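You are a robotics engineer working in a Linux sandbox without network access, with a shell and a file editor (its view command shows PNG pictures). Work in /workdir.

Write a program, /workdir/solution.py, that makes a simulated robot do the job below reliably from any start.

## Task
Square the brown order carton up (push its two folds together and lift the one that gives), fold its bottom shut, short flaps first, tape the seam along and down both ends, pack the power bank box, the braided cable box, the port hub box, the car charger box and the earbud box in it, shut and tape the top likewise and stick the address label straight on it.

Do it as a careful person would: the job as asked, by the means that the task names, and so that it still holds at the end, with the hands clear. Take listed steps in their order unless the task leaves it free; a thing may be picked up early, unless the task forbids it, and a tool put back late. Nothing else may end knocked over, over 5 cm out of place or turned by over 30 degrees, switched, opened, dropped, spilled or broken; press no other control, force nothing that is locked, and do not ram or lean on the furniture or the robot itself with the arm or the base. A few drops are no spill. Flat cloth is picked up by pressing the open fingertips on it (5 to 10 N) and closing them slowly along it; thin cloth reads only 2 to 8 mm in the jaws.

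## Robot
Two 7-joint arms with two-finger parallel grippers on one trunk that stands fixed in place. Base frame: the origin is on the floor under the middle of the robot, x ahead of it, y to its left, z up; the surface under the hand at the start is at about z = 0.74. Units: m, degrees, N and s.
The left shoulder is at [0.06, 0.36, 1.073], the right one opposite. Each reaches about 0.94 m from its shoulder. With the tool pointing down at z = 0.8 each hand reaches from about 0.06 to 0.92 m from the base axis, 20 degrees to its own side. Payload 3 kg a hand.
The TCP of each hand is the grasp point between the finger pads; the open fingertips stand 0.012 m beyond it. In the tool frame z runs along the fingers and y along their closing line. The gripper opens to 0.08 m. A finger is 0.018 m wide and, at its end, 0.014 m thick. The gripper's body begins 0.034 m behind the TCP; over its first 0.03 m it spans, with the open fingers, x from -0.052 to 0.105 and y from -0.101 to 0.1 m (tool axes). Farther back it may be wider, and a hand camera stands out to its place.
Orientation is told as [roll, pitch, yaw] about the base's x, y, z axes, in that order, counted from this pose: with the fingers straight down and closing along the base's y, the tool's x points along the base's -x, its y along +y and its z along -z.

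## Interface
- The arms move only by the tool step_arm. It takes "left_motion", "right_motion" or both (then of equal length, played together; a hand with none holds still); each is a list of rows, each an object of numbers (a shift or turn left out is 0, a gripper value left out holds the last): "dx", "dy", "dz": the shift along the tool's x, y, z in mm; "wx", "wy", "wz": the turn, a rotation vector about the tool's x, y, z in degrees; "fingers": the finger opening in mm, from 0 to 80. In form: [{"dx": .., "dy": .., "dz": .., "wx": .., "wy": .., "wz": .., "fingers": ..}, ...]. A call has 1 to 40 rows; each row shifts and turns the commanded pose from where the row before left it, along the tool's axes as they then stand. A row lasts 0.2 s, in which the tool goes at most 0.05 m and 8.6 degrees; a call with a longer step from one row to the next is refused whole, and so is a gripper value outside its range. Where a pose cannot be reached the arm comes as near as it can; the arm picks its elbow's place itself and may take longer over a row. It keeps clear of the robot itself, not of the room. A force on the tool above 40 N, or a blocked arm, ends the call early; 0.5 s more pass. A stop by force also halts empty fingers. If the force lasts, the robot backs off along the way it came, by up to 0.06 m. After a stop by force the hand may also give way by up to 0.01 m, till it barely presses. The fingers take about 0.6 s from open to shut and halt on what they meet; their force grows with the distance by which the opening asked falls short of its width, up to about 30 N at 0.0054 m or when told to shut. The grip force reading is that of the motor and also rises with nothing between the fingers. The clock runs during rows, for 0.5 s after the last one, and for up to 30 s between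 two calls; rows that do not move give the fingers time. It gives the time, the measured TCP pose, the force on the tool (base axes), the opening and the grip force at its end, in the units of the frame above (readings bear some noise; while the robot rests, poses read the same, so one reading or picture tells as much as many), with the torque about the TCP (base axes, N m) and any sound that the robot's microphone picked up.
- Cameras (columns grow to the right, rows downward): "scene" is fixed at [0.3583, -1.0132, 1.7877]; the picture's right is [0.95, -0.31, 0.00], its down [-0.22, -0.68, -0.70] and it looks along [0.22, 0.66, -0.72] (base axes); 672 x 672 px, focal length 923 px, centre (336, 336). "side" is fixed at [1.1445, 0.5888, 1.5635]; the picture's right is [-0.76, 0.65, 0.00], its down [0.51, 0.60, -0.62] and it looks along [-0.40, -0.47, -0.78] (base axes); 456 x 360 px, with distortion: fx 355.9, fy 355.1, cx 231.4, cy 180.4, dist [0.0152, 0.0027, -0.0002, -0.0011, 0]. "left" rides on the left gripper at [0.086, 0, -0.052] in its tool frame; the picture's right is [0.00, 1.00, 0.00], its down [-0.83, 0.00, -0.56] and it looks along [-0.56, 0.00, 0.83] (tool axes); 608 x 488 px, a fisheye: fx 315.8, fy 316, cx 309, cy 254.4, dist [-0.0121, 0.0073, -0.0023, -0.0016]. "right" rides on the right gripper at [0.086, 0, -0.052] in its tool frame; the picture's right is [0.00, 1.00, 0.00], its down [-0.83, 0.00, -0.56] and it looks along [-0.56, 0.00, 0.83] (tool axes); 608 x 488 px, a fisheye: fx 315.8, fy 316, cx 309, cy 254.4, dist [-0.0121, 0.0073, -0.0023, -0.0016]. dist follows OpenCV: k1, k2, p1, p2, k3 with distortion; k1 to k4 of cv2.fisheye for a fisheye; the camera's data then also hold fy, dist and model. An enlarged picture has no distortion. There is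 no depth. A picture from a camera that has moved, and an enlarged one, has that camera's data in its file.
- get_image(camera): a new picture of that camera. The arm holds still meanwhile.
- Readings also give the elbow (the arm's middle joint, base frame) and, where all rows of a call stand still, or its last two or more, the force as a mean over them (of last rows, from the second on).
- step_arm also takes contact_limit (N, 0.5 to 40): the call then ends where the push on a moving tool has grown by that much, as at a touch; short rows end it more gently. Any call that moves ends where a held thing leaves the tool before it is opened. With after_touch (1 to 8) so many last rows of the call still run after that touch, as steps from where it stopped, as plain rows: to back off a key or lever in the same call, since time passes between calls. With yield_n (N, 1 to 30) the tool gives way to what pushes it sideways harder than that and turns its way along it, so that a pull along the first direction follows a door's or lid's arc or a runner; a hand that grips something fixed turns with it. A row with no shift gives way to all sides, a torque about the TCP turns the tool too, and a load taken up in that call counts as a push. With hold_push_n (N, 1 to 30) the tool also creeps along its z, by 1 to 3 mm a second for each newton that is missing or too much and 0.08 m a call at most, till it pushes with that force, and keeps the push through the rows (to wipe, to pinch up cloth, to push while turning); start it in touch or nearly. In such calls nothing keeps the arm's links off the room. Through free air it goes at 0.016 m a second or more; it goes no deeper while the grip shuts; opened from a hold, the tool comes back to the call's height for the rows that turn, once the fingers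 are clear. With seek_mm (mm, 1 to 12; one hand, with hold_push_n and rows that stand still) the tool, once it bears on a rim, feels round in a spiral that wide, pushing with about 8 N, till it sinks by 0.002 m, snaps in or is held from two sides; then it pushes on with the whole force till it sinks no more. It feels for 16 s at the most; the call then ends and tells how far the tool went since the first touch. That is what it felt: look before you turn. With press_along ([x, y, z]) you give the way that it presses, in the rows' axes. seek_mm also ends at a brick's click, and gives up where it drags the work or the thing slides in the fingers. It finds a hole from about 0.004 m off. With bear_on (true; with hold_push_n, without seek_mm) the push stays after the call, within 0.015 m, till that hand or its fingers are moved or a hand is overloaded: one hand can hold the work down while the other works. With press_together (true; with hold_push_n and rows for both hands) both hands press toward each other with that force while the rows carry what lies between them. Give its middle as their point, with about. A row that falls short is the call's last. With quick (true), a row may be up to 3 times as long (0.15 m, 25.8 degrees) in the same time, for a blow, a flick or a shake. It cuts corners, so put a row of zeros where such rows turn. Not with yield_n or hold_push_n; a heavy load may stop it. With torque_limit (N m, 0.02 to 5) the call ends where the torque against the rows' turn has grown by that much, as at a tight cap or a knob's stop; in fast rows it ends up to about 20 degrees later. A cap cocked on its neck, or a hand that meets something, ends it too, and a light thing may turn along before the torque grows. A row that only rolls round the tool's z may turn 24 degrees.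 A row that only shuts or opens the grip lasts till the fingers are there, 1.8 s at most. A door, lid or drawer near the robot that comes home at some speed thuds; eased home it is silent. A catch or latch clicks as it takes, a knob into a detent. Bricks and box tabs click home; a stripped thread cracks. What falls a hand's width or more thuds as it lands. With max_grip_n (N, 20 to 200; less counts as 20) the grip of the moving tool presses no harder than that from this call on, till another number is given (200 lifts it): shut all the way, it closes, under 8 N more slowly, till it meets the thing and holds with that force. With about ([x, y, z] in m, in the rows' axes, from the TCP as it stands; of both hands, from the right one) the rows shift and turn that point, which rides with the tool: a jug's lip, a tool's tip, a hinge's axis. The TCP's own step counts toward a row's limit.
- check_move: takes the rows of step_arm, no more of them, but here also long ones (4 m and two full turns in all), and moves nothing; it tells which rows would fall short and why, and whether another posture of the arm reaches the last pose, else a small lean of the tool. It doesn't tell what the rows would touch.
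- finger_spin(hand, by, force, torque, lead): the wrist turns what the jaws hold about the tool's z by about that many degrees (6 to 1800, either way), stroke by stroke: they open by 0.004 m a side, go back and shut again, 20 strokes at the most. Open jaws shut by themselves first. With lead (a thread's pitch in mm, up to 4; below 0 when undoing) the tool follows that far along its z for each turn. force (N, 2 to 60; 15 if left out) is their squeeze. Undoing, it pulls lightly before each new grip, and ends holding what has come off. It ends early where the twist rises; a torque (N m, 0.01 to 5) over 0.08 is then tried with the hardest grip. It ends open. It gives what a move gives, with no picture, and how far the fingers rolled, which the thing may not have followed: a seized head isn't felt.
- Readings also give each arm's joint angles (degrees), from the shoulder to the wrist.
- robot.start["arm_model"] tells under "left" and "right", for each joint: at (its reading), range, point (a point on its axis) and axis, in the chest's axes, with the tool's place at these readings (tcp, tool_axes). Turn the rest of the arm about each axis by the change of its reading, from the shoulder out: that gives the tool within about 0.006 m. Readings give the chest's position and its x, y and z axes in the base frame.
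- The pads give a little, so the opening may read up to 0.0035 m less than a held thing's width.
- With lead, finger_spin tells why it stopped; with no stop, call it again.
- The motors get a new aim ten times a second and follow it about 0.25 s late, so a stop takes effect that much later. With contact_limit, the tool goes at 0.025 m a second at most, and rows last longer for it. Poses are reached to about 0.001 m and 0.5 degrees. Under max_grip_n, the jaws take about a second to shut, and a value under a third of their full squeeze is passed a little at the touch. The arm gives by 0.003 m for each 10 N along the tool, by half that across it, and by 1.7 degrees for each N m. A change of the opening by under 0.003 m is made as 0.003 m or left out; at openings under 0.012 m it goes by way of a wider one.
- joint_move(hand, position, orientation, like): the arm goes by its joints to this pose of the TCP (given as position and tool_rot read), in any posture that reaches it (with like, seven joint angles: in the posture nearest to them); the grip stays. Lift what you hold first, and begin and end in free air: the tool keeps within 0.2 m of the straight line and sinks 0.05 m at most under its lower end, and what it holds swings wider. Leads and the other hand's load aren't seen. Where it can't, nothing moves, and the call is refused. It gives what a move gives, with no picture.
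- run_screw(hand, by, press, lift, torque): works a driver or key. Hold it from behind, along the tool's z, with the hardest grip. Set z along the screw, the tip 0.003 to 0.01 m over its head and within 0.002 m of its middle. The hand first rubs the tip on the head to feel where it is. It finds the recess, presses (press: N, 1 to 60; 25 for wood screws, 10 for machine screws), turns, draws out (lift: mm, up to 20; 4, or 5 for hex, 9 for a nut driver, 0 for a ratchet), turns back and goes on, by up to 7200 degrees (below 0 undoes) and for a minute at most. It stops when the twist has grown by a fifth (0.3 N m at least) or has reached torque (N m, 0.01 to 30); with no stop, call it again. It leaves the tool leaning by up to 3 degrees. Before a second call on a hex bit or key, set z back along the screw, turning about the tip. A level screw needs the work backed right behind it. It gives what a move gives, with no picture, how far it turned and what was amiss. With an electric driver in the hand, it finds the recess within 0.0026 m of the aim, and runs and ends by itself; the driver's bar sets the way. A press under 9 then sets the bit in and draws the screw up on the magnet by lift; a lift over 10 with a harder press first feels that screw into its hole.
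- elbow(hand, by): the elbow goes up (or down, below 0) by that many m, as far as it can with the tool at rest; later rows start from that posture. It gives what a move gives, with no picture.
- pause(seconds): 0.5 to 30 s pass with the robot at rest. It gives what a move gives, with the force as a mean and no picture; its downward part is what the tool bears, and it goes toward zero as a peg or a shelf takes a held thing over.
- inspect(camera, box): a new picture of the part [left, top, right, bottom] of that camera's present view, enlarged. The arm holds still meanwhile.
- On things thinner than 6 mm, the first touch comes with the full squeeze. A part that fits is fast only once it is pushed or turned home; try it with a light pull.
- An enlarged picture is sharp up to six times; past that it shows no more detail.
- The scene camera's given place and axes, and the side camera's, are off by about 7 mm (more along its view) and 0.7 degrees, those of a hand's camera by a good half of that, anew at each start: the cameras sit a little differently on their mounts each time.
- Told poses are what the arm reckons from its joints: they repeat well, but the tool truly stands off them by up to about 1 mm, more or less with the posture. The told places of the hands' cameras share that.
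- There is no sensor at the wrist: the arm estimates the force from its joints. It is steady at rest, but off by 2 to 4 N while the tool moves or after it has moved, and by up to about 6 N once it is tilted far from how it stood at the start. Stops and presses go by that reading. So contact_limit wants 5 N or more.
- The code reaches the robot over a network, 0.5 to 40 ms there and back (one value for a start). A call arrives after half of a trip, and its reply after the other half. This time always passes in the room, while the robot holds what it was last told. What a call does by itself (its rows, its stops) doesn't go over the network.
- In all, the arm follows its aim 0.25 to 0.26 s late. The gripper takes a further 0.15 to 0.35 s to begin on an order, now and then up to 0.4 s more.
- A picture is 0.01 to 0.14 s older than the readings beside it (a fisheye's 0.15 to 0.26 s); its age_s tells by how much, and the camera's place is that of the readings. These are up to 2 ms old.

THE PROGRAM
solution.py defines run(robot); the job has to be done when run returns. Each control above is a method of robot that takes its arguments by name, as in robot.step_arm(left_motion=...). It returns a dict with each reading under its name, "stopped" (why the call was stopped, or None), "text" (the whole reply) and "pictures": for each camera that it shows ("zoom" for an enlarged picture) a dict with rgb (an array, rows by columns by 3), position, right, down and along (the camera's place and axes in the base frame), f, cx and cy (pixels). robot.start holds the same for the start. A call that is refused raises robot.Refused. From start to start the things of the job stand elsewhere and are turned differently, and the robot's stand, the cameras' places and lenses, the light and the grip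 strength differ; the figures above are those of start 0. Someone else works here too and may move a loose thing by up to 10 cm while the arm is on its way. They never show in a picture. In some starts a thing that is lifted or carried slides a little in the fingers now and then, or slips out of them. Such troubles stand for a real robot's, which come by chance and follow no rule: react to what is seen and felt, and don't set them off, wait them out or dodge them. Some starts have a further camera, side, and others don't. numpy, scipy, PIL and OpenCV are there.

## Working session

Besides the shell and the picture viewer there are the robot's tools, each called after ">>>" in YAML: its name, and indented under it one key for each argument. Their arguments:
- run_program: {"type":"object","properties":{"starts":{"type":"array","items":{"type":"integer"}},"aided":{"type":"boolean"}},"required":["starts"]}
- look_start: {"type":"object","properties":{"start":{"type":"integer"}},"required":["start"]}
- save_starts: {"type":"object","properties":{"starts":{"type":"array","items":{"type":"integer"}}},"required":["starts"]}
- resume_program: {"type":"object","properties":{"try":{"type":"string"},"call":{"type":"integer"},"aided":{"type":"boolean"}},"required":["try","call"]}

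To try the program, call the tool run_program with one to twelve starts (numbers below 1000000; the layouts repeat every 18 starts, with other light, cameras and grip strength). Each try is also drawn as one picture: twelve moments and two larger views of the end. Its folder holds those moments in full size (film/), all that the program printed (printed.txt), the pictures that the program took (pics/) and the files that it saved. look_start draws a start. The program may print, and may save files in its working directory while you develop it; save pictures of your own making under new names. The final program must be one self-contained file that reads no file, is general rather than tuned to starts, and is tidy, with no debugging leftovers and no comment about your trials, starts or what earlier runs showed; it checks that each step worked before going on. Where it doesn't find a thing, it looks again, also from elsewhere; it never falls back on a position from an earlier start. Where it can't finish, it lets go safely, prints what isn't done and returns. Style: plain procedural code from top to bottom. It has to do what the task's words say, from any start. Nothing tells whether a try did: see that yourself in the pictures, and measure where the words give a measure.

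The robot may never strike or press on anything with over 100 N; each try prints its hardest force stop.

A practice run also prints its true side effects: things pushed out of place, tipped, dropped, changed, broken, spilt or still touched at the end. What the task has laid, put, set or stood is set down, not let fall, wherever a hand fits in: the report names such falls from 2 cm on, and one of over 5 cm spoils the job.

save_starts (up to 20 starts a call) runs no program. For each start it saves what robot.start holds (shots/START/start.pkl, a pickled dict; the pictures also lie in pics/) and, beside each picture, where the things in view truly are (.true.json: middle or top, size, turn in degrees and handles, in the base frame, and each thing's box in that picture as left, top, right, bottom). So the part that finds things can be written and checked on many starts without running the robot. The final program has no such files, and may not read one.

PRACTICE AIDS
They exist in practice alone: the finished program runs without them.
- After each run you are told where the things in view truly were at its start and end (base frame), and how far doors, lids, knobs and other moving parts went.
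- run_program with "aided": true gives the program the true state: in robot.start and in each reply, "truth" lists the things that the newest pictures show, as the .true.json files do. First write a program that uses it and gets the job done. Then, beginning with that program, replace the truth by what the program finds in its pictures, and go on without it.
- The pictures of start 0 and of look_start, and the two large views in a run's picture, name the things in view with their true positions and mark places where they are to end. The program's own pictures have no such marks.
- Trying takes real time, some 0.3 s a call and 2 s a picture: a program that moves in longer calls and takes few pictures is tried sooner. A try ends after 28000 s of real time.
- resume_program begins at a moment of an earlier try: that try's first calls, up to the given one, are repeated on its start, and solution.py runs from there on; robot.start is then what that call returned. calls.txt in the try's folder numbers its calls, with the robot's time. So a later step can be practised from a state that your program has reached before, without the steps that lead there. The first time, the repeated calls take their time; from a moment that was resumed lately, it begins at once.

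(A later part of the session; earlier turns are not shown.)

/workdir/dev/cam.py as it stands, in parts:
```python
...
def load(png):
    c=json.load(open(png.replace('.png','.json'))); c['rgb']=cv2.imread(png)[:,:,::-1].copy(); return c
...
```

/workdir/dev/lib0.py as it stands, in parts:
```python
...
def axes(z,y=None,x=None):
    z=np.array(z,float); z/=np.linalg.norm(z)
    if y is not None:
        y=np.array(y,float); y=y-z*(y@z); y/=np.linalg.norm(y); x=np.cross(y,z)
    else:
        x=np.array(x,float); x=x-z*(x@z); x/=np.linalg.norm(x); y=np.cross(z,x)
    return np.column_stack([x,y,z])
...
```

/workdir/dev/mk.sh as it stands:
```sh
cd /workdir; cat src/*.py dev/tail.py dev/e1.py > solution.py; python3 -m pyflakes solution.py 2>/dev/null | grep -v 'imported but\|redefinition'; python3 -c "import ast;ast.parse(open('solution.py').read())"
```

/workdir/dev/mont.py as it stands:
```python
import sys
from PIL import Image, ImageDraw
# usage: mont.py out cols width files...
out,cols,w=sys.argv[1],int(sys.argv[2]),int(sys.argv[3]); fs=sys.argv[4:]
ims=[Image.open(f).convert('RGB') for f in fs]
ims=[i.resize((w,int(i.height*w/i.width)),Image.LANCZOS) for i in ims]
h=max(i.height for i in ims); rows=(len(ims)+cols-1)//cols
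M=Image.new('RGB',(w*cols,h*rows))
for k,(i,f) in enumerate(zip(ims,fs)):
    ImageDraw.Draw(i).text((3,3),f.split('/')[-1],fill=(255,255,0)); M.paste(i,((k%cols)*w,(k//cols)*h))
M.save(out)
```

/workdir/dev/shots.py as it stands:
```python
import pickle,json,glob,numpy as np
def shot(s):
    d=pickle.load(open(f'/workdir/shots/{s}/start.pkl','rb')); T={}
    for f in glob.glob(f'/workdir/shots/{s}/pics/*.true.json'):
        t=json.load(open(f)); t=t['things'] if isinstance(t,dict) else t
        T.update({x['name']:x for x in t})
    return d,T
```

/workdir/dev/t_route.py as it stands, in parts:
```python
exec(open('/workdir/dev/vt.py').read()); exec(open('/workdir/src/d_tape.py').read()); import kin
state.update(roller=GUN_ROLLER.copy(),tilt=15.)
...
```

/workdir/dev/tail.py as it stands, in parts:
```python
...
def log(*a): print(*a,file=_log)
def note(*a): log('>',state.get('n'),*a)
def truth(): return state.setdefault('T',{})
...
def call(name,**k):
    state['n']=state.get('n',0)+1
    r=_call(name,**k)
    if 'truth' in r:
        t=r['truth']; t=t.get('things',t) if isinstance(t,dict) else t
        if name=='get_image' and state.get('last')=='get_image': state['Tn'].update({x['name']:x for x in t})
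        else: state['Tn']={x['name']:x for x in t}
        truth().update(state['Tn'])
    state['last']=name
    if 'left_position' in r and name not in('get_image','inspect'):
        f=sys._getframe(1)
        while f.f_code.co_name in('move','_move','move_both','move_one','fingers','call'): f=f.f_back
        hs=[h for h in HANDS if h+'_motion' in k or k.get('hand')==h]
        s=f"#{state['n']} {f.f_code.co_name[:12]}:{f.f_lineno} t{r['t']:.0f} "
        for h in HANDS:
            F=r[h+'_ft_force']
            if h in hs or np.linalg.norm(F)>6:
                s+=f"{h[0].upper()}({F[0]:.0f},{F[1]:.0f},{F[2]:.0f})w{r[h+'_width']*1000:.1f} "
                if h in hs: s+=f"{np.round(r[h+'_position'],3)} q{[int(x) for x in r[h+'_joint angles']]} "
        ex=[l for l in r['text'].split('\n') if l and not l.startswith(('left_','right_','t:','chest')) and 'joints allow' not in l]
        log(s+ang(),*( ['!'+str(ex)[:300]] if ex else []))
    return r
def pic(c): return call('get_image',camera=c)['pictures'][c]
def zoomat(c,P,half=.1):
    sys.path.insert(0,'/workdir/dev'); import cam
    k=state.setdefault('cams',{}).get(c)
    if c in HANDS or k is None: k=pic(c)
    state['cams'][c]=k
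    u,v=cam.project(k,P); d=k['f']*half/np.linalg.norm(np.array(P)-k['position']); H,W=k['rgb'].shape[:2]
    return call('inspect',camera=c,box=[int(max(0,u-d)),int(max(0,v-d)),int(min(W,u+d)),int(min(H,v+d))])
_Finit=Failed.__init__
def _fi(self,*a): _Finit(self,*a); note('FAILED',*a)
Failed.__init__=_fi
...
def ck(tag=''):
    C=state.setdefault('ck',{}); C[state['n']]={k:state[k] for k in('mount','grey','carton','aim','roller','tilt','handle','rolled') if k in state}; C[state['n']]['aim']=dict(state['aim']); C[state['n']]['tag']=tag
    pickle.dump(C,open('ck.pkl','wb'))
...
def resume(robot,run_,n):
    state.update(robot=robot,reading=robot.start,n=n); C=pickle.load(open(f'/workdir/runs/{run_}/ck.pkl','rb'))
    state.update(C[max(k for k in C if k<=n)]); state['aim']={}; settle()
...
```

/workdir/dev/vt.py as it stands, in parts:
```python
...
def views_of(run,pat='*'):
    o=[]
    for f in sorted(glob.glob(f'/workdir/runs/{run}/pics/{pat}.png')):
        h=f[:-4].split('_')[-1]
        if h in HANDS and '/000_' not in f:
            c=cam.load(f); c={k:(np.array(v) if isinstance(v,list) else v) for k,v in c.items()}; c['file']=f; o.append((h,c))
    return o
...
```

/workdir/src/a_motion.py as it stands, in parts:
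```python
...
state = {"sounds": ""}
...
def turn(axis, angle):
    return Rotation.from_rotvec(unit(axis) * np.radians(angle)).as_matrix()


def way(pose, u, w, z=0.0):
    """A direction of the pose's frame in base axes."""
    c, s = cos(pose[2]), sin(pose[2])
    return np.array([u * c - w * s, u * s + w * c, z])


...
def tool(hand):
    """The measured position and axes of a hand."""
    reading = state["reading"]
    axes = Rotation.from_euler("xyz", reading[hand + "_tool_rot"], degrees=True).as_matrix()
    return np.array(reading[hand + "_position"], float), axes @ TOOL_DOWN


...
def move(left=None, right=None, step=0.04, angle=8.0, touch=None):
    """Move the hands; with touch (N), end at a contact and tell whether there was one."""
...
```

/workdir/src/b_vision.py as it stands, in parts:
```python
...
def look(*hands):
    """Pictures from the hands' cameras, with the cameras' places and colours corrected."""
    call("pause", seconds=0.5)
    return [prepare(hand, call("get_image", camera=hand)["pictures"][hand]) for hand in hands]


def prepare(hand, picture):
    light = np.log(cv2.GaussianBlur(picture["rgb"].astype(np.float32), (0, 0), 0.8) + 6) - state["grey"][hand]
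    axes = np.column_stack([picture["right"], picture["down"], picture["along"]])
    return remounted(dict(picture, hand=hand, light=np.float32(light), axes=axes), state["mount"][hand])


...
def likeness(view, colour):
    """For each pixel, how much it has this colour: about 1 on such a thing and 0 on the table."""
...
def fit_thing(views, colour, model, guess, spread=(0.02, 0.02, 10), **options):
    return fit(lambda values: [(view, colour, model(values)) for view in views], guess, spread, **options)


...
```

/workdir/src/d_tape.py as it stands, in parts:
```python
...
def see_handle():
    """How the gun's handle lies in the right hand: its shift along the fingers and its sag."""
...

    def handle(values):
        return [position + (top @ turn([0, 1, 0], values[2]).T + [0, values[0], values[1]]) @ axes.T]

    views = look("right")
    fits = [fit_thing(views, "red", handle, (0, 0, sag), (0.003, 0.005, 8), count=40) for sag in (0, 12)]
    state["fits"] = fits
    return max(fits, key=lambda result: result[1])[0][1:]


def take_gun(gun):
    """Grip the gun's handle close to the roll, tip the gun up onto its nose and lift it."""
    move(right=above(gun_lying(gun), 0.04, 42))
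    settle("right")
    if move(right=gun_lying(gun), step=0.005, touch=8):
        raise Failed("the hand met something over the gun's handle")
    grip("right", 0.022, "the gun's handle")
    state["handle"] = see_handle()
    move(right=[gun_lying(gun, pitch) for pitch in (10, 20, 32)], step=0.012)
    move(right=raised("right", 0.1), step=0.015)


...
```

```bash
cd /workdir; python3 - <<'E'
p='dev/tail.py'; s=open(p).read()
s=s.replace("""and 'joints allow' not in l]""","""and 'joints allow' not in l and 'stops so far' not in l]
        ex=[l.split('(the readings')[0].split('; the commanded')[0].replace('the force on the tool ','').replace('stopped in ','') for l in ex]""")
s=s.replace("note('FAILED',*a)","note('FAILED',str(a[0])[:130])")
open(p,'w').write(s)
E
cat > dev/n.sh <<'E'
# usage: n.sh RUNPREFIX [grep pattern] [width]: notes of each run
for d in /workdir/runs/$1*; do echo "== $(basename $d)"; grep -E "${2:-^>}" $d/log.txt | sed -E "s/ q\[[-0-9, ]*\]//g; s/\[ +/[/g; s/ +\]/]/g; s/  +/ /g; s/ [bflr]B=90//g; s/ lW=88//; s/0\.([0-9])/.\1/g" | cut -c1-${3:-170}; done
E
cat > dev/l.sh <<'E'
# usage: l.sh RUN FROM TO [width]: log lines
awk -v a=$2 -v b=$3 '{n=($1==">")?$2:substr($1,2)} n+0>=a && n+0<=b' /workdir/runs/$1/log.txt | sed -E "s/ q\[[-0-9, ]*\]//g; s/\[ +/[/g; s/ +\]/]/g; s/  +/ /g; s/ [bflr]B=90//g; s/ lW=88//; s/0\.([0-9])/.\1/g; s/!\[.stops so far[^']*'(\]|, )//" | cut -c1-${4:-150}
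E
sh dev/l.sh 085_start0 53 60; sh dev/n.sh 085_start10 '^>' | tail -22; grep -n "open_tube" runs/085_start10/log.txt | cut -c1-170 | head -7
```

```text
#53 open_tube:608 t52 L(1,-1,-0)w6.2 [.661 .23 .802] R(-0,-0,1)w6.2 [.716 -.182 .801] lW=2
#54 open_tube:610 t54 L(1,-1,-1)w6.2 [.656 .259 .772] R(-0,1,1)w6.2 [.719 -.212 .773] lW=2
#55 open_tube:611 t55 L(2,-1,-1)w6.2 [.656 .255 .757] R(-0,-1,2)w6.2 [.718 -.209 .756] lW=2
#56 open_tube:613 t56 L(2,-2,-1)w6.2 [.656 .255 .753] R(-1,-0,1)w6.2 [.718 -.208 .753] lW=2
#57 open_tube:615 t62 L(-0,6,-1)w6.2 [.657 .251 .753] R(2,-7,2)w6.2 [.713 -.164 .864] lW=40
#58 open_tube:620 t71 L(2,0,-1)w6.2 [.67 .152 .789] R(-0,1,0)w6.2 [.715 -.185 .916] lW=72
#59 open_tube:620 t73 L(1,-1,1)w59.8 [.67 .16 .754] R(0,1,2)w6.2 [.724 -.252 .881] lW=49
#60 open_tube:622 t75 L(2,-2,-1)w6.2 [.665 .192 .999] R(0,-0,1)w6.2 [.724 -.245 1.051] lW=48
> 115 gun [.682 -.489 9.709] err [.8 -0. 1.7] [.87, .58, .42, .45]
> 118 gun [.681 -.489 89.875] err [-.9 -.2 .9] [.87, .55, .54, .49]
> 127 gun [.606 -.551 66.12] err [-35.2 -3.9 -23.9] [.68, .77, .56, .74]
> 130 gun [.639 -.548 9.327] err [-1.8 -.5 .3] [.85, .54, .51, .8]
> 133 gun [.639 -.548 9.06] err [-2.3 -.4 .1] [.9, .54, .52, .56]
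> 138 handle [-.192 -.654] [.72, .72] 23 ([.621, -.503, .769], 0)
> 139 FAILED a move fell short (stopped in row 10 (right hand): the held thing left the tool; the commanded pose is now the measured one)
> 147 gun [.647 -.548 66.032] err [-57.4 -14.4 -40.] [.78, .64, .43, .81]
> 150 gun [.702 -.534 106.499] err [-2.5 -.6 .5] [.89, .52, .54, .79]
> 153 gun [.702 -.535 106.35] err [-2.7 -.8 .4] [.89, .51, .53, .52]
> 162 gun [.561 -.568 23.597] err [-11.1 14.1 -82.4] [.52, 1.0, .66, 1.0]
> 165 gun [.669 -.581 106.801] err [-2.1 .4 .8] [.94, .5, .81, .47]
> 168 gun [.668 -.582 106.59] err [-2.4 -.6 .6] [.88, .51, .52, .53]
> 173 handle [.56 -1.242] [.78, .78] 23 ([.638, -.545, .769], 0)
> 178 handle [3.943 3.704] [.51, .51] 24 ([.72, -.291, 1.126], 79)
> 178 slid .0034 4.9456
> 191 FAILED the tape did not take on the carton's end
> 203 gun [.603 -.57 65.78] err [-57. -14.7 -4.2] [.86, .95, .65, 1.0]
> 206 gun [.658 -.556 106.964] err [-1.7 -.7 1.] [.85, .55, .79, .51]
> 209 gun [.657 -.557 106.783] err [-2.2 -.9 .8] [.92, .53, .55, .51]
> 218 gun [.679 -.489 9.872] err [-.3 -0. .9] [.87, .44, .59, .49]
> 221 gun [.677 -.489 9.443] err [-1.7 .2 .4] [.87, .54, .49, .53]
24:#35 open_tube:602 t34 L(-2,0,2)w60.1 [0.705 0.167 0.892] q[8, 33, 9, 97, -6, 49, -76] R(1,-0,-1)w60.1 [ 0.654 -0.208  0.892] q[13, 24, 1, 113, 0, 42, -67] lW=2
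27:#39 open_tube:608 t37 L(-1,-1,2)w60.1 [0.708 0.185 0.802] q[7, 42, 8, 97, -8, 40, -77] R(-1,0,1)w60.1 [ 0.652 -0.227  0.803] q[11, 33, 1, 114, -1, 32, -68] lW=2
28:#40 open_tube:610 t39 L(-1,-3,1)w60.1 [0.712 0.214 0.772] q[5, 45, 7, 97, -8, 37, -79] R(0,-0,0)w60.1 [ 0.647 -0.257  0.771] q[8, 36, 1, 115, -1, 28, -71] lW=2
29:#41 open_tube:611 t40 L(0,-1,3)w60.1 [0.711 0.211 0.757] q[6, 47, 7, 96, -9, 36, -79] R(0,0,0)w60.1 [ 0.648 -0.253  0.756] q[8, 38, 1, 114, -1, 26, -70] lW=2
30:#42 open_tube:613 t41 L(0,-1,2)w60.1 [0.712 0.21  0.754] q[6, 48, 7, 96, -9, 36, -78] R(0,1,-1)w60.1 [ 0.648 -0.253  0.753] q[9, 39, 1, 114, -1, 26, -70] lW=2
31:#43 open_tube:615 t47 L(2,5,1)w60.1 [0.71  0.208 0.753] q[6, 48, 7, 96, -9, 35, -78] R(-1,-6,3)w60.1 [ 0.654 -0.207  0.863] q[13, 27, 1, 113, 0, 39, -67] lW=40
32:#44 open_tube:620 t56 L(1,-1,4)w60.1 [0.697 0.108 0.789] q[-13, 53, 34, 96, 11, 35, -99] R(-0,0,1)w60.1 [ 0.651 -0.229  0.916] q[10, 20, 2, 114, -1, 44, -69] lW=72
```

View /workdir/runs/085_start2/film.png

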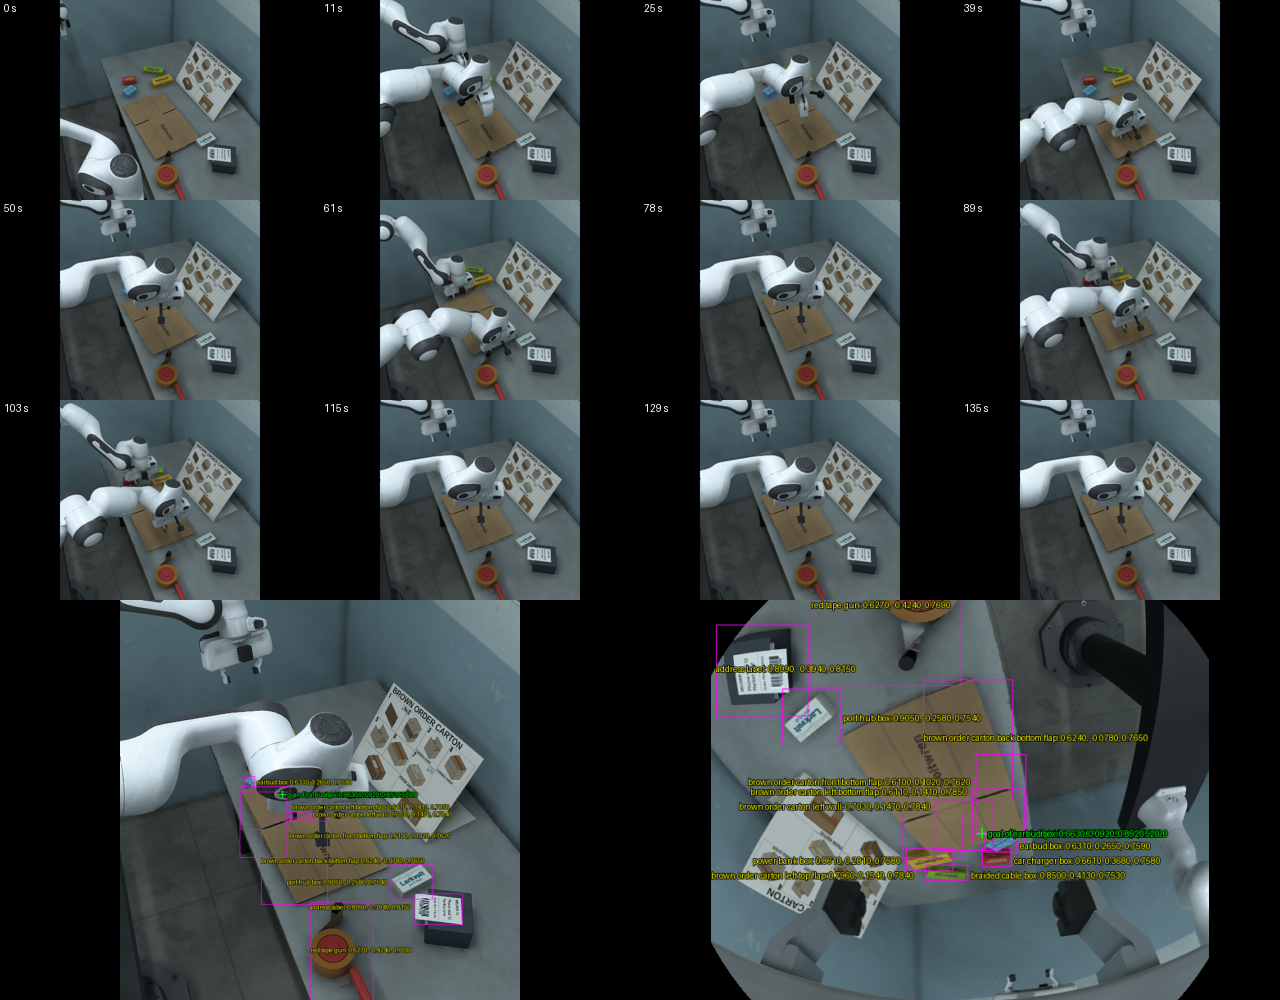

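```bash
cd /workdir; sed -i 's/s\/0\\.(\[0-9\])\/.\\1\/g/s\/\\b0\\.([0-9])\/.\\1\/g/' dev/n.sh dev/l.sh; cat dev/l.sh | tail -1; grep -n "lying" runs/085_start2/log.txt | cut -c1-120 | head -4; sed -n 58,63p runs/085_start2/calls.txt | cut -c1-150
cat > dev/e1.py <<'E'
def main(robot):
    resume(robot,'085_start2',60)
    pic('scene'); zoomat('scene',tool('left')[0],.12); pic('left'); note(truth())
    d=way((0,0,-83),1,0)
    for k in range(8):
        move(left=(state['aim']['left'][0]+.004*d,None),right=(state['aim']['right'][0]+.004*d,None))
    zoomat('scene',tool('left')[0],.12); pic('left')
E
sh dev/mk.sh
```

```text
awk -v a=$2 -v b=$3 '{n=($1==">")?$2:substr($1,2)} n+0>=a && n+0<=b' /workdir/runs/$1/log.txt | sed -E "s/ q\[[-0-9, ]*\]//g; s/\[ +/[/g; s/ +\]/]/g; s/  +/ /g; s/ [bflr]B=90//g; s/ lW=88//; s/\b0\.([0-9])/.\1/g; s/!\[.stops so far[^']*'(\]|, )//" | cut -c1-${4:-150}
4:#6 find_lying:534 t6 L(0,0,0)w79.9 [0.62 0.28 1.16] q[-13, 0, 17, 106, 15, 73, -74] R(-2,1,1)w79.9 [ 0.62 -0.28  1.16]
6:> 9 lying [  0.709   0.047 -82.586] 4.6 err [ 1.7 -6.4  0.4] [0.78, 0.79] 
23:#33 find_lying:534 t34 L(0,2,-0)w79.9 [0.621 0.28  1.16 ] q[-28, 0, 32, 106, 15, 73, -74] R(-2,1,-0)w79.9 [ 0.62 -0.2
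25:> 36 lying [  0.706   0.052 -82.675] 2.3 err [-0.6 -1.2  0.3] [0.95, 0.95, 0.95, 0.95] 
58 59.8 s step_arm
59 60.5 s step_arm
60 66.6 s step_arm
61 67.7 s step_arm
62 68.8 s step_arm
63 69.7 s step_arm
```

>>> resume_program:
  try: "085_start2"
  call: 60
  aided: true

```text
start 2: the program ran to its end; ended at 72 s after 14 calls; force stops 0; side effects: order carton right is still touched; order carton left is still touched; picture: runs/086_start2/film.png
truly, at the start (base frame, m): brown order carton middle [0.707, 0.053, 0.742], turned -83.0 degrees; power bank box middle [0.861, 0.281, 0.758], turned 3.0 degrees; brown order carton inside top [0.663, 0.047, 0.833], turned -83.0 degrees; braided cable box middle [0.85, 0.413, 0.753], turned -32.0 degrees; port hub box middle [0.905, -0.258, 0.754], turned 9.0 degrees; car charger box middle [0.661, 0.368, 0.758], turned -11.0 degrees; earbud box middle [0.63, 0.263, 0.759], turned 26.0 degrees; address label middle [0.899, -0.394, 0.815], turned -120.0 degrees; red tape gun middle [0.627, -0.424, 0.769], turned 90.0 degrees
truly, at the end (base frame, m): brown order carton middle [0.709, 0.051, 0.742], turned -83.0 degrees; power bank box middle [0.861, 0.281, 0.758], turned 3.0 degrees; brown order carton inside top [0.665, 0.046, 0.833], turned -83.0 degrees; braided cable box middle [0.85, 0.413, 0.753], turned -32.0 degrees; port hub box middle [0.905, -0.258, 0.754], turned 9.0 degrees; car charger box middle [0.661, 0.368, 0.758], turned -11.0 degrees; earbud box middle [0.63, 0.263, 0.759], turned 26.0 degrees; address label middle [0.899, -0.394, 0.815], turned -120.0 degrees; brown order carton left wall middle [0.701, 0.113, 0.803], turned to 40.3 degrees (shut 90.0, open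 0.0); brown order carton right wall middle [0.734, -0.147, 0.8], turned to 40.3 degrees (shut 90.0, open 0.0); brown order carton left bottom flap middle [0.609, 0.102, 0.803], turned to 0.0 degrees (shut 90.0, open 0.0); brown order carton left top flap middle [0.792, 0.125, 0.803], turned to 0.0 degrees (shut 90.0, open 0.0); brown order carton right bottom flap middle [0.643, -0.159, 0.8], turned to 0.0 degrees (shut 90.0, open 0.0); brown order carton right top flap middle [0.826, -0.135, 0.8], turned to 0.0 degrees (shut 90.0, open 0.0); brown order carton back wall middle [0.726, -0.085, 0.862], turned to 139.7 degrees (shut 90.0, open 0.0); brown order carton front bottom flap middle [0.613, 0.039, 0.742], turned to 0.0 degrees (shut 90.0, open 0.0)
truly, parts that move: brown order carton right bottom flap turns from 90 (shut) to 0 (open) degrees: -0 at the start, -0 to 0.1 on the way, 0 at the end; brown order carton back bottom flap turns from 90 (shut) to 0 (open) degrees: 0 at the start, 0 to 0 on the way, 0 at the end; brown order carton right wall turns from 90 (shut) to 0 (open) degrees: 2 at the start, 2 to 40.6 on the way, 40.3 at the end; brown order carton back wall turns from 90 (shut) to 0 (open) degrees: 178 at the start, 139.4 to 178 on the way, 139.7 at the end; brown order carton left wall turns from 90 (shut) to 0 (open) degrees: 2 at the start, 2 to 40.6 on the way, 40.3 at the end; brown order carton left bottom flap turns from 90 (shut) to 0 (open) degrees: 0 at the start, 0 to 0 on the way, 0 at the end; brown order carton left top flap turns from 90 (shut) to 0 (open) degrees: 0 at the start, 0 to 0 on the way, 0 at the end; brown order carton front bottom flap turns from 90 (shut) to 0 (open) degrees: 0 at the start, 0 to 0 on the way,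 0 at the end
```

```bash
cd /workdir; sh dev/l.sh 086_start2 60 80 | grep -v '^>'; ls runs/086_start2/pics | grep png; python3 dev/mont.py /tmp/a.png 3 430 $(ls runs/086_start2/pics/*zoom*.png runs/086_start2/pics/*left.png | grep -v 000_)
```

```text
#65 main:1496 t67 L(-1,8,2)w60.1 [.686 .218 .752] R(-0,-2,3)w60.1 [.74 -.197 .863] lW=40
#66 main:1496 t68 L(-0,7,-0)w60.1 [.687 .213 .752] R(0,-3,3)w60.1 [.74 -.201 .863] lW=40
#67 main:1496 t69 L(0,8,-1)w60.1 [.688 .21 .752] R(0,-3,3)w60.1 [.74 -.205 .863] lW=40
#68 main:1496 t70 L(-1,8,0)w59.8 [.688 .205 .752] R(-2,-4,3)w60.1 [.741 -.209 .864] lW=40
#69 main:1496 t70 L(-1,8,1)w59.8 [.689 .202 .752] R(-2,-3,2)w60.1 [.742 -.212 .864] lW=40
#70 main:1496 t71 L(-0,9,1)w59.8 [.689 .197 .752] R(-2,-2,3)w60.1 [.741 -.217 .863] lW=40
#71 main:1496 t72 L(-0,7,1)w60.1 [.69 .193 .753] R(0,-2,3)w60.1 [.742 -.221 .863] lW=40
#72 main:1496 t72 L(-0,6,1)w60.1 [.69 .19 .752] R(-2,-0,2)w60.1 [.743 -.225 .863] lW=40
073_scene.png
074_scene.png
075_zoom.png
076_left.png
086_zoom.png
087_left.png
```

View /tmp/a.png

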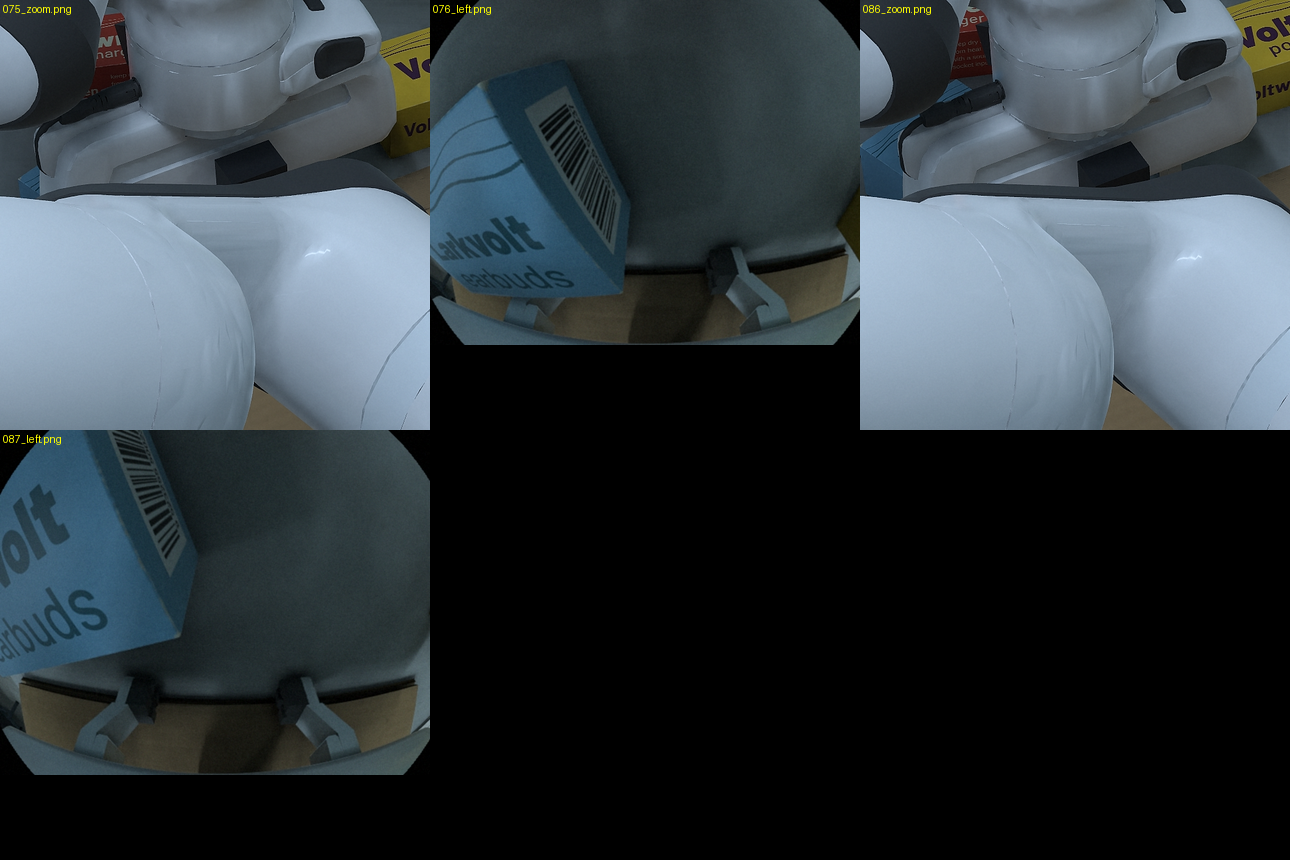

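```bash
cd /workdir; sh dev/l.sh 085_start0 283 301; sh dev/l.sh 085_start10 179 191; cat > dev/t_h.py <<'E'
exec(open('/workdir/dev/vt.py').read()); import pickle
ims=[]
for run in ('085_start0','085_start10'):
    C=pickle.load(open(f'/workdir/runs/{run}/ck.pkl','rb')); c=C[max(C)]; state.update(mount=c['mount'],grey=c['grey'])
    V=[prepare(h,p) for h,p in views_of(run,'*right')]
    V=[v for v in V if likeness(v,'red')[100:400,290:330].mean()>.5 and likeness(v,'red')[:60,290:330].mean()>.3]
    print([v['file'][-14:] for v in V])
    for v in V[-2:]: ims.append(np.hstack([v['rgb'][:,:,::-1],cv2.cvtColor(np.uint8(likeness(v,'red')*255),cv2.COLOR_GRAY2BGR)]))
cv2.imwrite('/tmp/a.png',cv2.resize(np.vstack([np.hstack(ims[:2]),np.hstack(ims[2:])]),None,fx=.55,fy=.55))
E
python3 dev/t_h.py
```

```text
#283 lay_box:1209 t516 L(1,-1,-1)w57.9 [.648 .018 .831] bT=-38
#284 lay_box:1211 t518 L(-0,-3,-1)w57.9 [.646 .019 .782] bT=-38
#285 lay_box:1212 t520 L(0,-2,-3)w57.9 [.646 .019 .777] bT=-38 !["stopped in row 5 (left hand): the force on the tool changed by as much as was asked;
> 285 gap .0052
#286 lay_box:1214 t521 L(0,-1,-1)w69.8 [.646 .019 .777] bT=-38
#287 lay_box:1215 t522 bT=-38
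#288 lay_box:1216 t523 L(0,-1,-1)w69.8 [.646 .02 .811] bT=-38
#289 put_box_in:1243 t526 R(-1,0,1)w80.0 [.461 -.144 .838] bT=-38
#290 put_box_in:1244 t527 R(-1,-2,0)w79.7 [.48 -.064 .798] fT=-37 rT=-39
#291 push_box:1222 t528 L(0,-1,-1)w0.0 [.695 .021 .81] lT=-14
#292 push_box:1223 t530 lT=-14
#293 push_box:1224 t531 L(-4,0,14)w0.0 [.696 .019 .793] rT=-39
#294 push_box:1225 t532 L(7,1,13)w0.0 [.652 .02 .793] rT=-39
#295 push_box:1226 t535 L(6,1,12)w65.3 [.65 .02 .793] rT=-39
#296 push_box:1227 t536 L(6,1,12)w65.3 rT=-39
#297 push_box:1228 t537 L(-3,0,1)w66.6 [.67 .02 .805] lT=-14
#298 put_box_in:1246 t539 R(-1,1,-1)w80.0 [.461 -.145 .918] fT=-37 lT=-14
#299 put_box_in:1249 t540 L(-1,-1,0)w66.6 [.67 .022 .99] bT=-38 fT=-37 lT=-14 rT=-39
#300 in_carton:1255 t542 L(-0,0,-1)w80.0 [.67 .011 1.031] bT=-38 fT=-37 lT=-14 rT=-39
#301 look:255 t543 bT=-38 fT=-37 lT=-14 rT=-39
#179 tape_seam:1054 t330 L(-1,0,9)w79.9 R(-2,1,0)w21.8 [.883 -.188 1.118] bB=86 fB=86
#180 roll:984 t332 L(-2,2,9)w79.9 R(-2,-0,0)w21.8 [.904 -.2 1.006] bB=86 fB=86
#181 roll:984 t334 L(-3,2,10)w79.9 R(3,-2,0)w26.5 [.892 -.192 1.008] bB=86 fB=86
#182 roll:984 t336 L(-3,3,9)w79.9 R(2,-3,-2)w27.9 [.892 -.193 1.03] bB=86 fB=86
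#183 roll:984 t339 L(-3,2,10)w79.9 R(-4,-0,-0)w22.0 [.903 -.199 1.031] bB=86 fB=86
#184 roll:984 t340 L(-3,2,10)w79.9 R(-2,0,-0)w22.0 [.903 -.198 1.005] bB=86 fB=86
#185 roll:984 t343 L(-3,3,9)w79.9 R(4,-3,0)w28.1 [.893 -.193 1.009] bB=86 fB=86
#186 roll:984 t345 L(-3,2,10)w79.9 R(2,-3,-0)w29.5 [.892 -.194 1.032] bB=86 fB=86
#187 roll:984 t348 L(-3,2,10)w79.9 R(-3,-0,0)w22.0 [.904 -.199 1.032] bB=86 fB=86
#188 roll:984 t348 L(-3,2,9)w79.9 R(-2,-0,-0)w22.0 [.904 -.2 1.006] bB=86 fB=86
#189 roll:984 t351 L(-4,3,10)w79.9 R(4,-2,-1)w30.5 [.892 -.193 1.007] bB=86 fB=86
#190 roll:984 t353 L(-4,3,10)w79.9 R(3,-4,-2)w32.1 [.892 -.193 1.031] bB=86 fB=86
#191 roll:984 t356 L(-3,2,10)w79.9 R(-3,-0,-1)w22.0 [.903 -.199 1.031] bB=86 fB=86
> 191 FAILED the tape did not take on the carton's end
['/166_right.png', '/172_right.png']
['/165_right.png', '/203_right.png', '/208_right.png']
```

View /tmp/a.png

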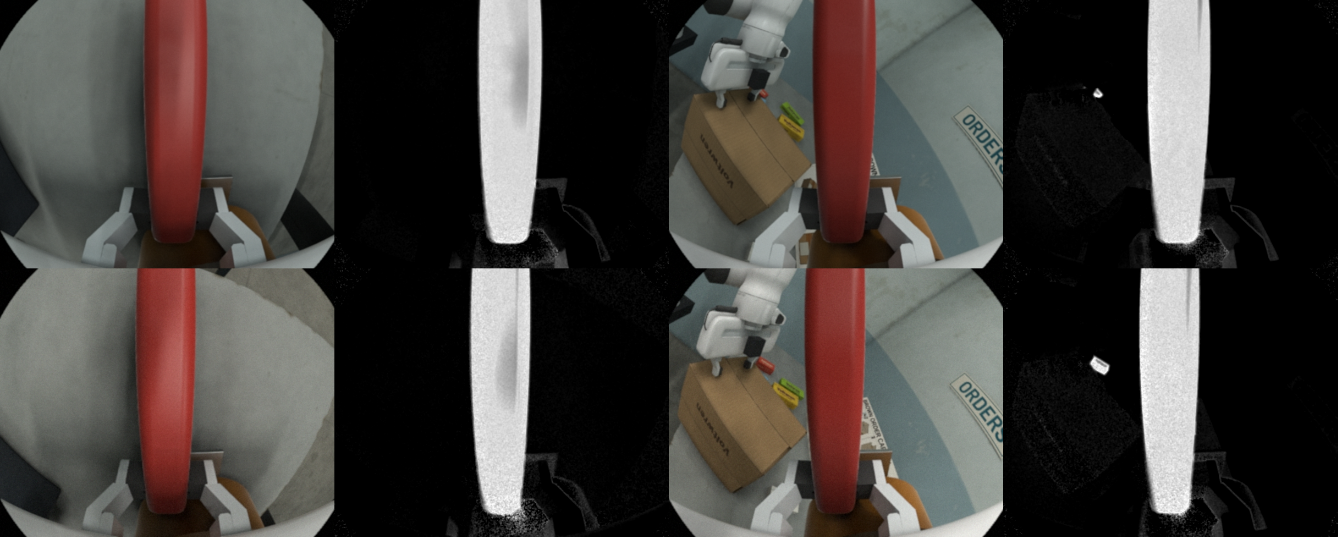

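```bash
cd /workdir; for f in $(grep -l "rip" runs/0[5-8]*/log.txt | tail -22); do echo "$f: $(grep -m1 -B1 'heard: rip' $f | sed -E "s/ q\[[-0-9, ]*\]//g; s/ [bflr][BTW]=[-0-9]*//g; s/  +/ /g" | cut -c1-100 | tr '\n' '|')"; done; sh dev/l.sh 085_start0 145 150
```

```text
runs/050_start11/log.txt:  roller [0.1408 0.0006 0.8787] F [ 4.4 -1.4 -4.5] M [ 0.11 -0.55 -0.19]|#62 main:464 t187 L(0,4,11)w79 R(2,-4,-6)w23 I=[0.668, -0.033, 0.926] y-30.0 ['heard: rip']|
runs/051_start11/log.txt:  roller [0.136 0.0005 0.95 ] F [-0.2 -2.9 -5.2] M [ 0.14 0.29 -0.1 ]|#57 g:460 t190 L(2,1,9)w79 R(-1,-3,2)w22 I=[0.668, -0.033, 0.926] y-30.0 ['heard: rip']|
runs/052_start11/log.txt:  roller [ 0.1216 -0.0005 0.9475] F [-1.6 -3.5 -0.8] M [ 0.07 0.58 -0.32]|#59 g:460 t192 L(3,2,9)w79 R(-2,-2,2)w22 I=[0.668, -0.033, 0.926] y-30.0 ['heard: rip, rip']|
runs/053_start11/log.txt: #78 main:465 t222 L(-0,3,11)w79 R(3,-4,-6)w23 I=[0.668, -0.033, 0.926] y-30.0|#79 g:460 t224 L(-0,3,11)w79 R(2,-4,-5)w23 I=[0.668, -0.033, 0.926] y-30.0 ['heard: rip, rip']|
runs/055_start11/log.txt:  roller [0.1248 0.0004 0.9571] F [-0.9 -2.8 -4.6] M [-0.07 0.44 -0.25] grip 26.2|#55 g:465 t184 L(2,2,9)w79 R(-1,-0,4)w22 I=[0.668, -0.033, 0.926] y-30.0 ['heard: rip']|
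runs/057_start11/log.txt:  roller [ 0.1422 -0.0004 0.9344] F [-0.6 -1.8 -4.7] M [ 0.05 0.2 -0.17] grip 25.6 q [-1, 44, 8, 79, |#76 g:468 t207 L(1,2,9)w79 R(-0,-2,3)w22 I=[0.668, -0.032, 0.926] y-30.0 ['heard: rip']|
runs/058_start11/log.txt:  F [ 3.3 -2.6 -5.3] M [ 0.11 -0.55 -0.2 ] [ 0.1365 -0.0006 0.8885]|#59 g:468 t189 L(-0,4,11)w79 R(2,-4,-3)w23 I=[0.668, -0.033, 0.926] y-30.0 ['heard: rip']|
runs/060_start11/log.txt: #58 roll:380 t188 L(-1,2,15)w79 R(3,-3,-3)w24 [ 0.896 -0.186 1.014] I=[0.668, -0.033, 0.926] y-30.0|#59 roll:380 t190 L(-3,2,15)w79 R(3,-3,-4)w25 [ 0.896 -0.186 1.036] I=[0.668, -0.033, 0.926] y-30.0 |
runs/061_start11/log.txt: #58 roll:394 t188 L(-2,2,14)w79 R(3,-4,-3)w24 [ 0.896 -0.186 1.013] I=[0.668, -0.033, 0.926] y-30.0|#59 roll:394 t190 L(-3,3,15)w79 R(3,-4,-4)w25 [ 0.896 -0.186 1.037] I=[0.668, -0.033, 0.926] y-30.0 |
runs/062_start11/log.txt: #58 roll:394 t188 L(-2,3,15)w79 R(2,-4,-5)w24 [ 0.895 -0.186 1.014] I=[0.668, -0.033, 0.926] y-30.0|#59 roll:394 t190 L(-3,3,15)w79 R(4,-5,-4)w25 [ 0.895 -0.186 1.037] I=[0.668, -0.033, 0.926] y-30.0 |
runs/063_start11/log.txt: #58 roll:401 t188 L(-2,2,16)w79 R(4,-5,-3)w24 [ 0.894 -0.186 1.013] I=[0.668, -0.033, 0.926] y-30.0|#59 roll:401 t190 L(-3,3,15)w79 R(3,-4,-4)w25 [ 0.895 -0.186 1.036] I=[0.668, -0.033, 0.926] y-30.0 |
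runs/064_start11/log.txt: #66 roll:401 t203 L(-2,2,15)w79 R(3,-4,-5)w27 [ 0.895 -0.187 1.013] I=[0.668, -0.033, 0.926] y-30.0|#67 roll:401 t205 L(-3,3,15)w79 R(4,-5,-5)w28 [ 0.895 -0.188 1.037] I=[0.668, -0.032, 0.926] y-30.0 |
runs/066_start1/log.txt: #65 roll:401 t190 L(-6,-1,21)w79 R(4,-6,-4)w24 I=[0.664, -0.035, 0.926] y-30.0|#66 roll:401 t192 L(-6,-1,21)w79 R(4,-6,-6)w25 I=[0.664, -0.035, 0.926] y-30.0 ['heard: rip']|
runs/066_start11/log.txt: #65 roll:401 t191 L(-4,4,18)w78 R(3,-4,-4)w24 I=[0.665, -0.036, 0.926] y-31.0|#66 roll:401 t193 L(-3,4,18)w78 R(3,-4,-4)w25 I=[0.665, -0.036, 0.926] y-31.0 ['heard: rip']|
runs/075_start11/log.txt: #296 roll:436 t644 L(-2,3,20)w78 R(-1,-1,-6)w22 [ 0.905 -0.207 0.924] I=[0.673, -0.045, 0.748] y149.|#297 roll:436 t645 L(-2,4,20)w78 R(3,-3,-3)w24 [ 0.895 -0.203 0.927] I=[0.673, -0.045, 0.748] y149.0|
runs/083_start10/log.txt: 
runs/085_start0/log.txt: #147 roll:984 t281 L(-4,5,19)w79.0 R(4,-4,-7)w23.4 [ 0.9 -0.188 1.007]|#148 roll:984 t283 L(-4,4,19)w79.0 R(5,-4,-8)w24.6 [ 0.9 -0.188 1.031] !['heard: rip']|
runs/085_start10/log.txt: 
#145 tape_seam:1054 t277 L(-3,3,19)w79.0 R(-2,-1,-6)w21.8 [.89 -.18 1.117]
#146 roll:984 t279 L(-3,3,19)w79.0 R(-0,-1,-6)w21.8 [.911 -.192 1.006]
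#147 roll:984 t281 L(-4,5,19)w79.0 R(4,-4,-7)w23.4 [.9 -.188 1.007]
#148 roll:984 t283 L(-4,4,19)w79.0 R(5,-4,-8)w24.6 [.9 -.188 1.031] !['heard: rip']
#149 roll:984 t286 L(-4,4,19)w79.0 R(0,0,-7)w22.1 [.898 -.185 1.071] !['heard: rip, rip']
#150 roll:984 t288 L(-4,3,20)w79.0 R(1,2,-6)w21.8 [.898 -.185 1.071]
```

```bash
cd /workdir; python3 - <<'E'
p='src/d_tape.py'; s=open(p).read()
a=s.index("    def handle(values):"); b=s.index("def take_gun")
s=s[:a]+'''    def handle(values):
        slid = turn([0, 1, 0], values[1]) @ turn([0, 0, 1], values[3])
        return [position + (top @ slid.T + [0, values[2], values[0]]) @ axes.T]

    views = look("right")
    fits = [fit_thing(views, "red", handle, (0, sag, 0, 0), (0.005, 8, 0.003, 3), count=40) for sag in (0, 12)]
    state["fits"] = fits
    return max(fits, key=lambda result: result[1])[0][:2]


'''+s[b:]
open(p,'w').write(s)
E
cat > dev/t_h.py <<'E'
exec(open('/workdir/dev/vt.py').read()); exec(open('/workdir/src/d_tape.py').read()); import pickle
for run in sys.argv[1:]:
    C=pickle.load(open(f'/workdir/runs/{run}/ck.pkl','rb')); c=C[max(C)]; state.update(mount=c['mount'],grey=c['grey'])
    for h,p in views_of(run,'*right'):
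        v=prepare(h,p)
        if likeness(v,'red')[100:400,290:330].mean()>.5 and likeness(v,'red')[:60,290:330].mean()>.3:
            R=np.column_stack([p['right'],p['down'],p['along']])@np.linalg.inv(np.array([[0,1,0],[-.83,0,-.56],[-.56,0,.83]]).T/1.00125)
            pos=p['position']-R@[.086,0,-.052]
            tool=lambda h:(pos,R); look=lambda h:[v]
            r=see_handle(); print(run,v['file'][-14:],[((f[0]*[1000,1,1000,1]).round(1),round(f[1],2)) for f in state['fits']])
E
python3 dev/t_h.py 085_start0 085_start10 083_start10
```

```text
085_start0 /166_right.png [(array([ 2.9, -0.2,  0.8, -0.3]), np.float64(0.75)), (array([ 3. , -0.2,  0.8, -0.3]), np.float64(0.75))]
085_start0 /172_right.png [(array([ 3.1, -0.5,  0.7, -0.3]), np.float64(0.71)), (array([ 3.1, -0.5,  0.7, -0.3]), np.float64(0.71))]
085_start10 /165_right.png [(array([ 0.4, -0.3,  0.9, -0.1]), np.float64(0.74)), (array([ 0.4, -0.3,  0.9, -0.2]), np.float64(0.74))]
085_start10 /203_right.png [(array([ 1.2, -1.1,  0.8, -0.1]), np.float64(0.79)), (array([ 1.2, -1.1,  0.8, -0.1]), np.float64(0.79))]
085_start10 /208_right.png [(array([ 3.5,  0.7,  1. , -0.2]), np.float64(0.8)), (array([ 3.5,  0.8,  1. , -0.2]), np.float64(0.8))]
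083_start10 /181_right.png [(array([ 3.7, 18.1,  0.4, -0.3]), np.float64(0.28)), (array([ 5.5, 25.4, -0.2,  0.3]), np.float64(0.61))]
```

```bash
cd /workdir; python3 - <<'E'
exec(open('/workdir/dev/vt.py').read())
F=[p['file'] for h,p in views_of('085_start0') if 1.05<p['position'][2]<1.11 and abs(p['position'][0]-.66)<.04 and abs(p['position'][1]-.03)<.11][-7:]
print(F); open('/tmp/l','w').write(' '.join(F[:3]))
E
python3 dev/mont.py /tmp/a.png 3 430 $(cat /tmp/l); sh dev/l.sh 085_start0 278 282; grep -h "push_box" runs/07*/log.txt | head -5 | cut -c1-200
```

```text
['/workdir/runs/085_start0/pics/291_left.png', '/workdir/runs/085_start0/pics/342_left.png', '/workdir/runs/085_start0/pics/376_left.png', '/workdir/runs/085_start0/pics/422_right.png', '/workdir/runs/085_start0/pics/447_left.png', '/workdir/runs/085_start0/pics/471_left.png', '/workdir/runs/085_start0/pics/496_left.png']
> 278 bank [.802 .247 -6.209] err [-.6 -.9 .8] [1.0, .42, .38, .25]
#279 take_box:1189 t504 L(0,-0,-0)w75.8 [.802 .249 .814] bT=-37 fT=-37 lT=-14
#280 take_box:1191 t507 L(-0,0,1)w75.8 [.803 .246 .765] bT=-37 fT=-37 lT=-14
#281 grip:628 t509 L(0,0,1)w57.9 [.803 .246 .765] bT=-37 fT=-37 lT=-14
#282 take_box:1195 t511 L(-0,1,-2)w57.9 [.781 .297 .99] bT=-37 fT=-37 lT=-14 rT=-39
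#158 push_box:617 t384 L(0,-0,0)w0 bB=90 fB=90 lB=90 lW=88 rB=90 rT=-40 I=[0.669, 0.028, 0.748] y-179.0
#159 push_box:618 t385 bB=90 fB=90 lB=90 lW=88 rB=90 rT=-40 I=[0.669, 0.028, 0.748] y-179.0
#160 push_box:619 t386 L(1,-1,0)w0 bB=90 fB=90 lB=90 lW=88 rB=90 rT=-40 I=[0.669, 0.028, 0.748] y-179.0
#161 push_box:620 t388 L(-0,-1,-0)w0 bB=90 fB=90 fT=-38 lB=90 rB=90 rT=-40 I=[0.668, 0.028, 0.748] y-179.0
#162 push_box:621 t390 L(1,-1,-0)w66 bB=90 fB=90 fT=-38 lB=90 rB=90 rT=-40 I=[0.664, 0.028, 0.748] y-179.0
```

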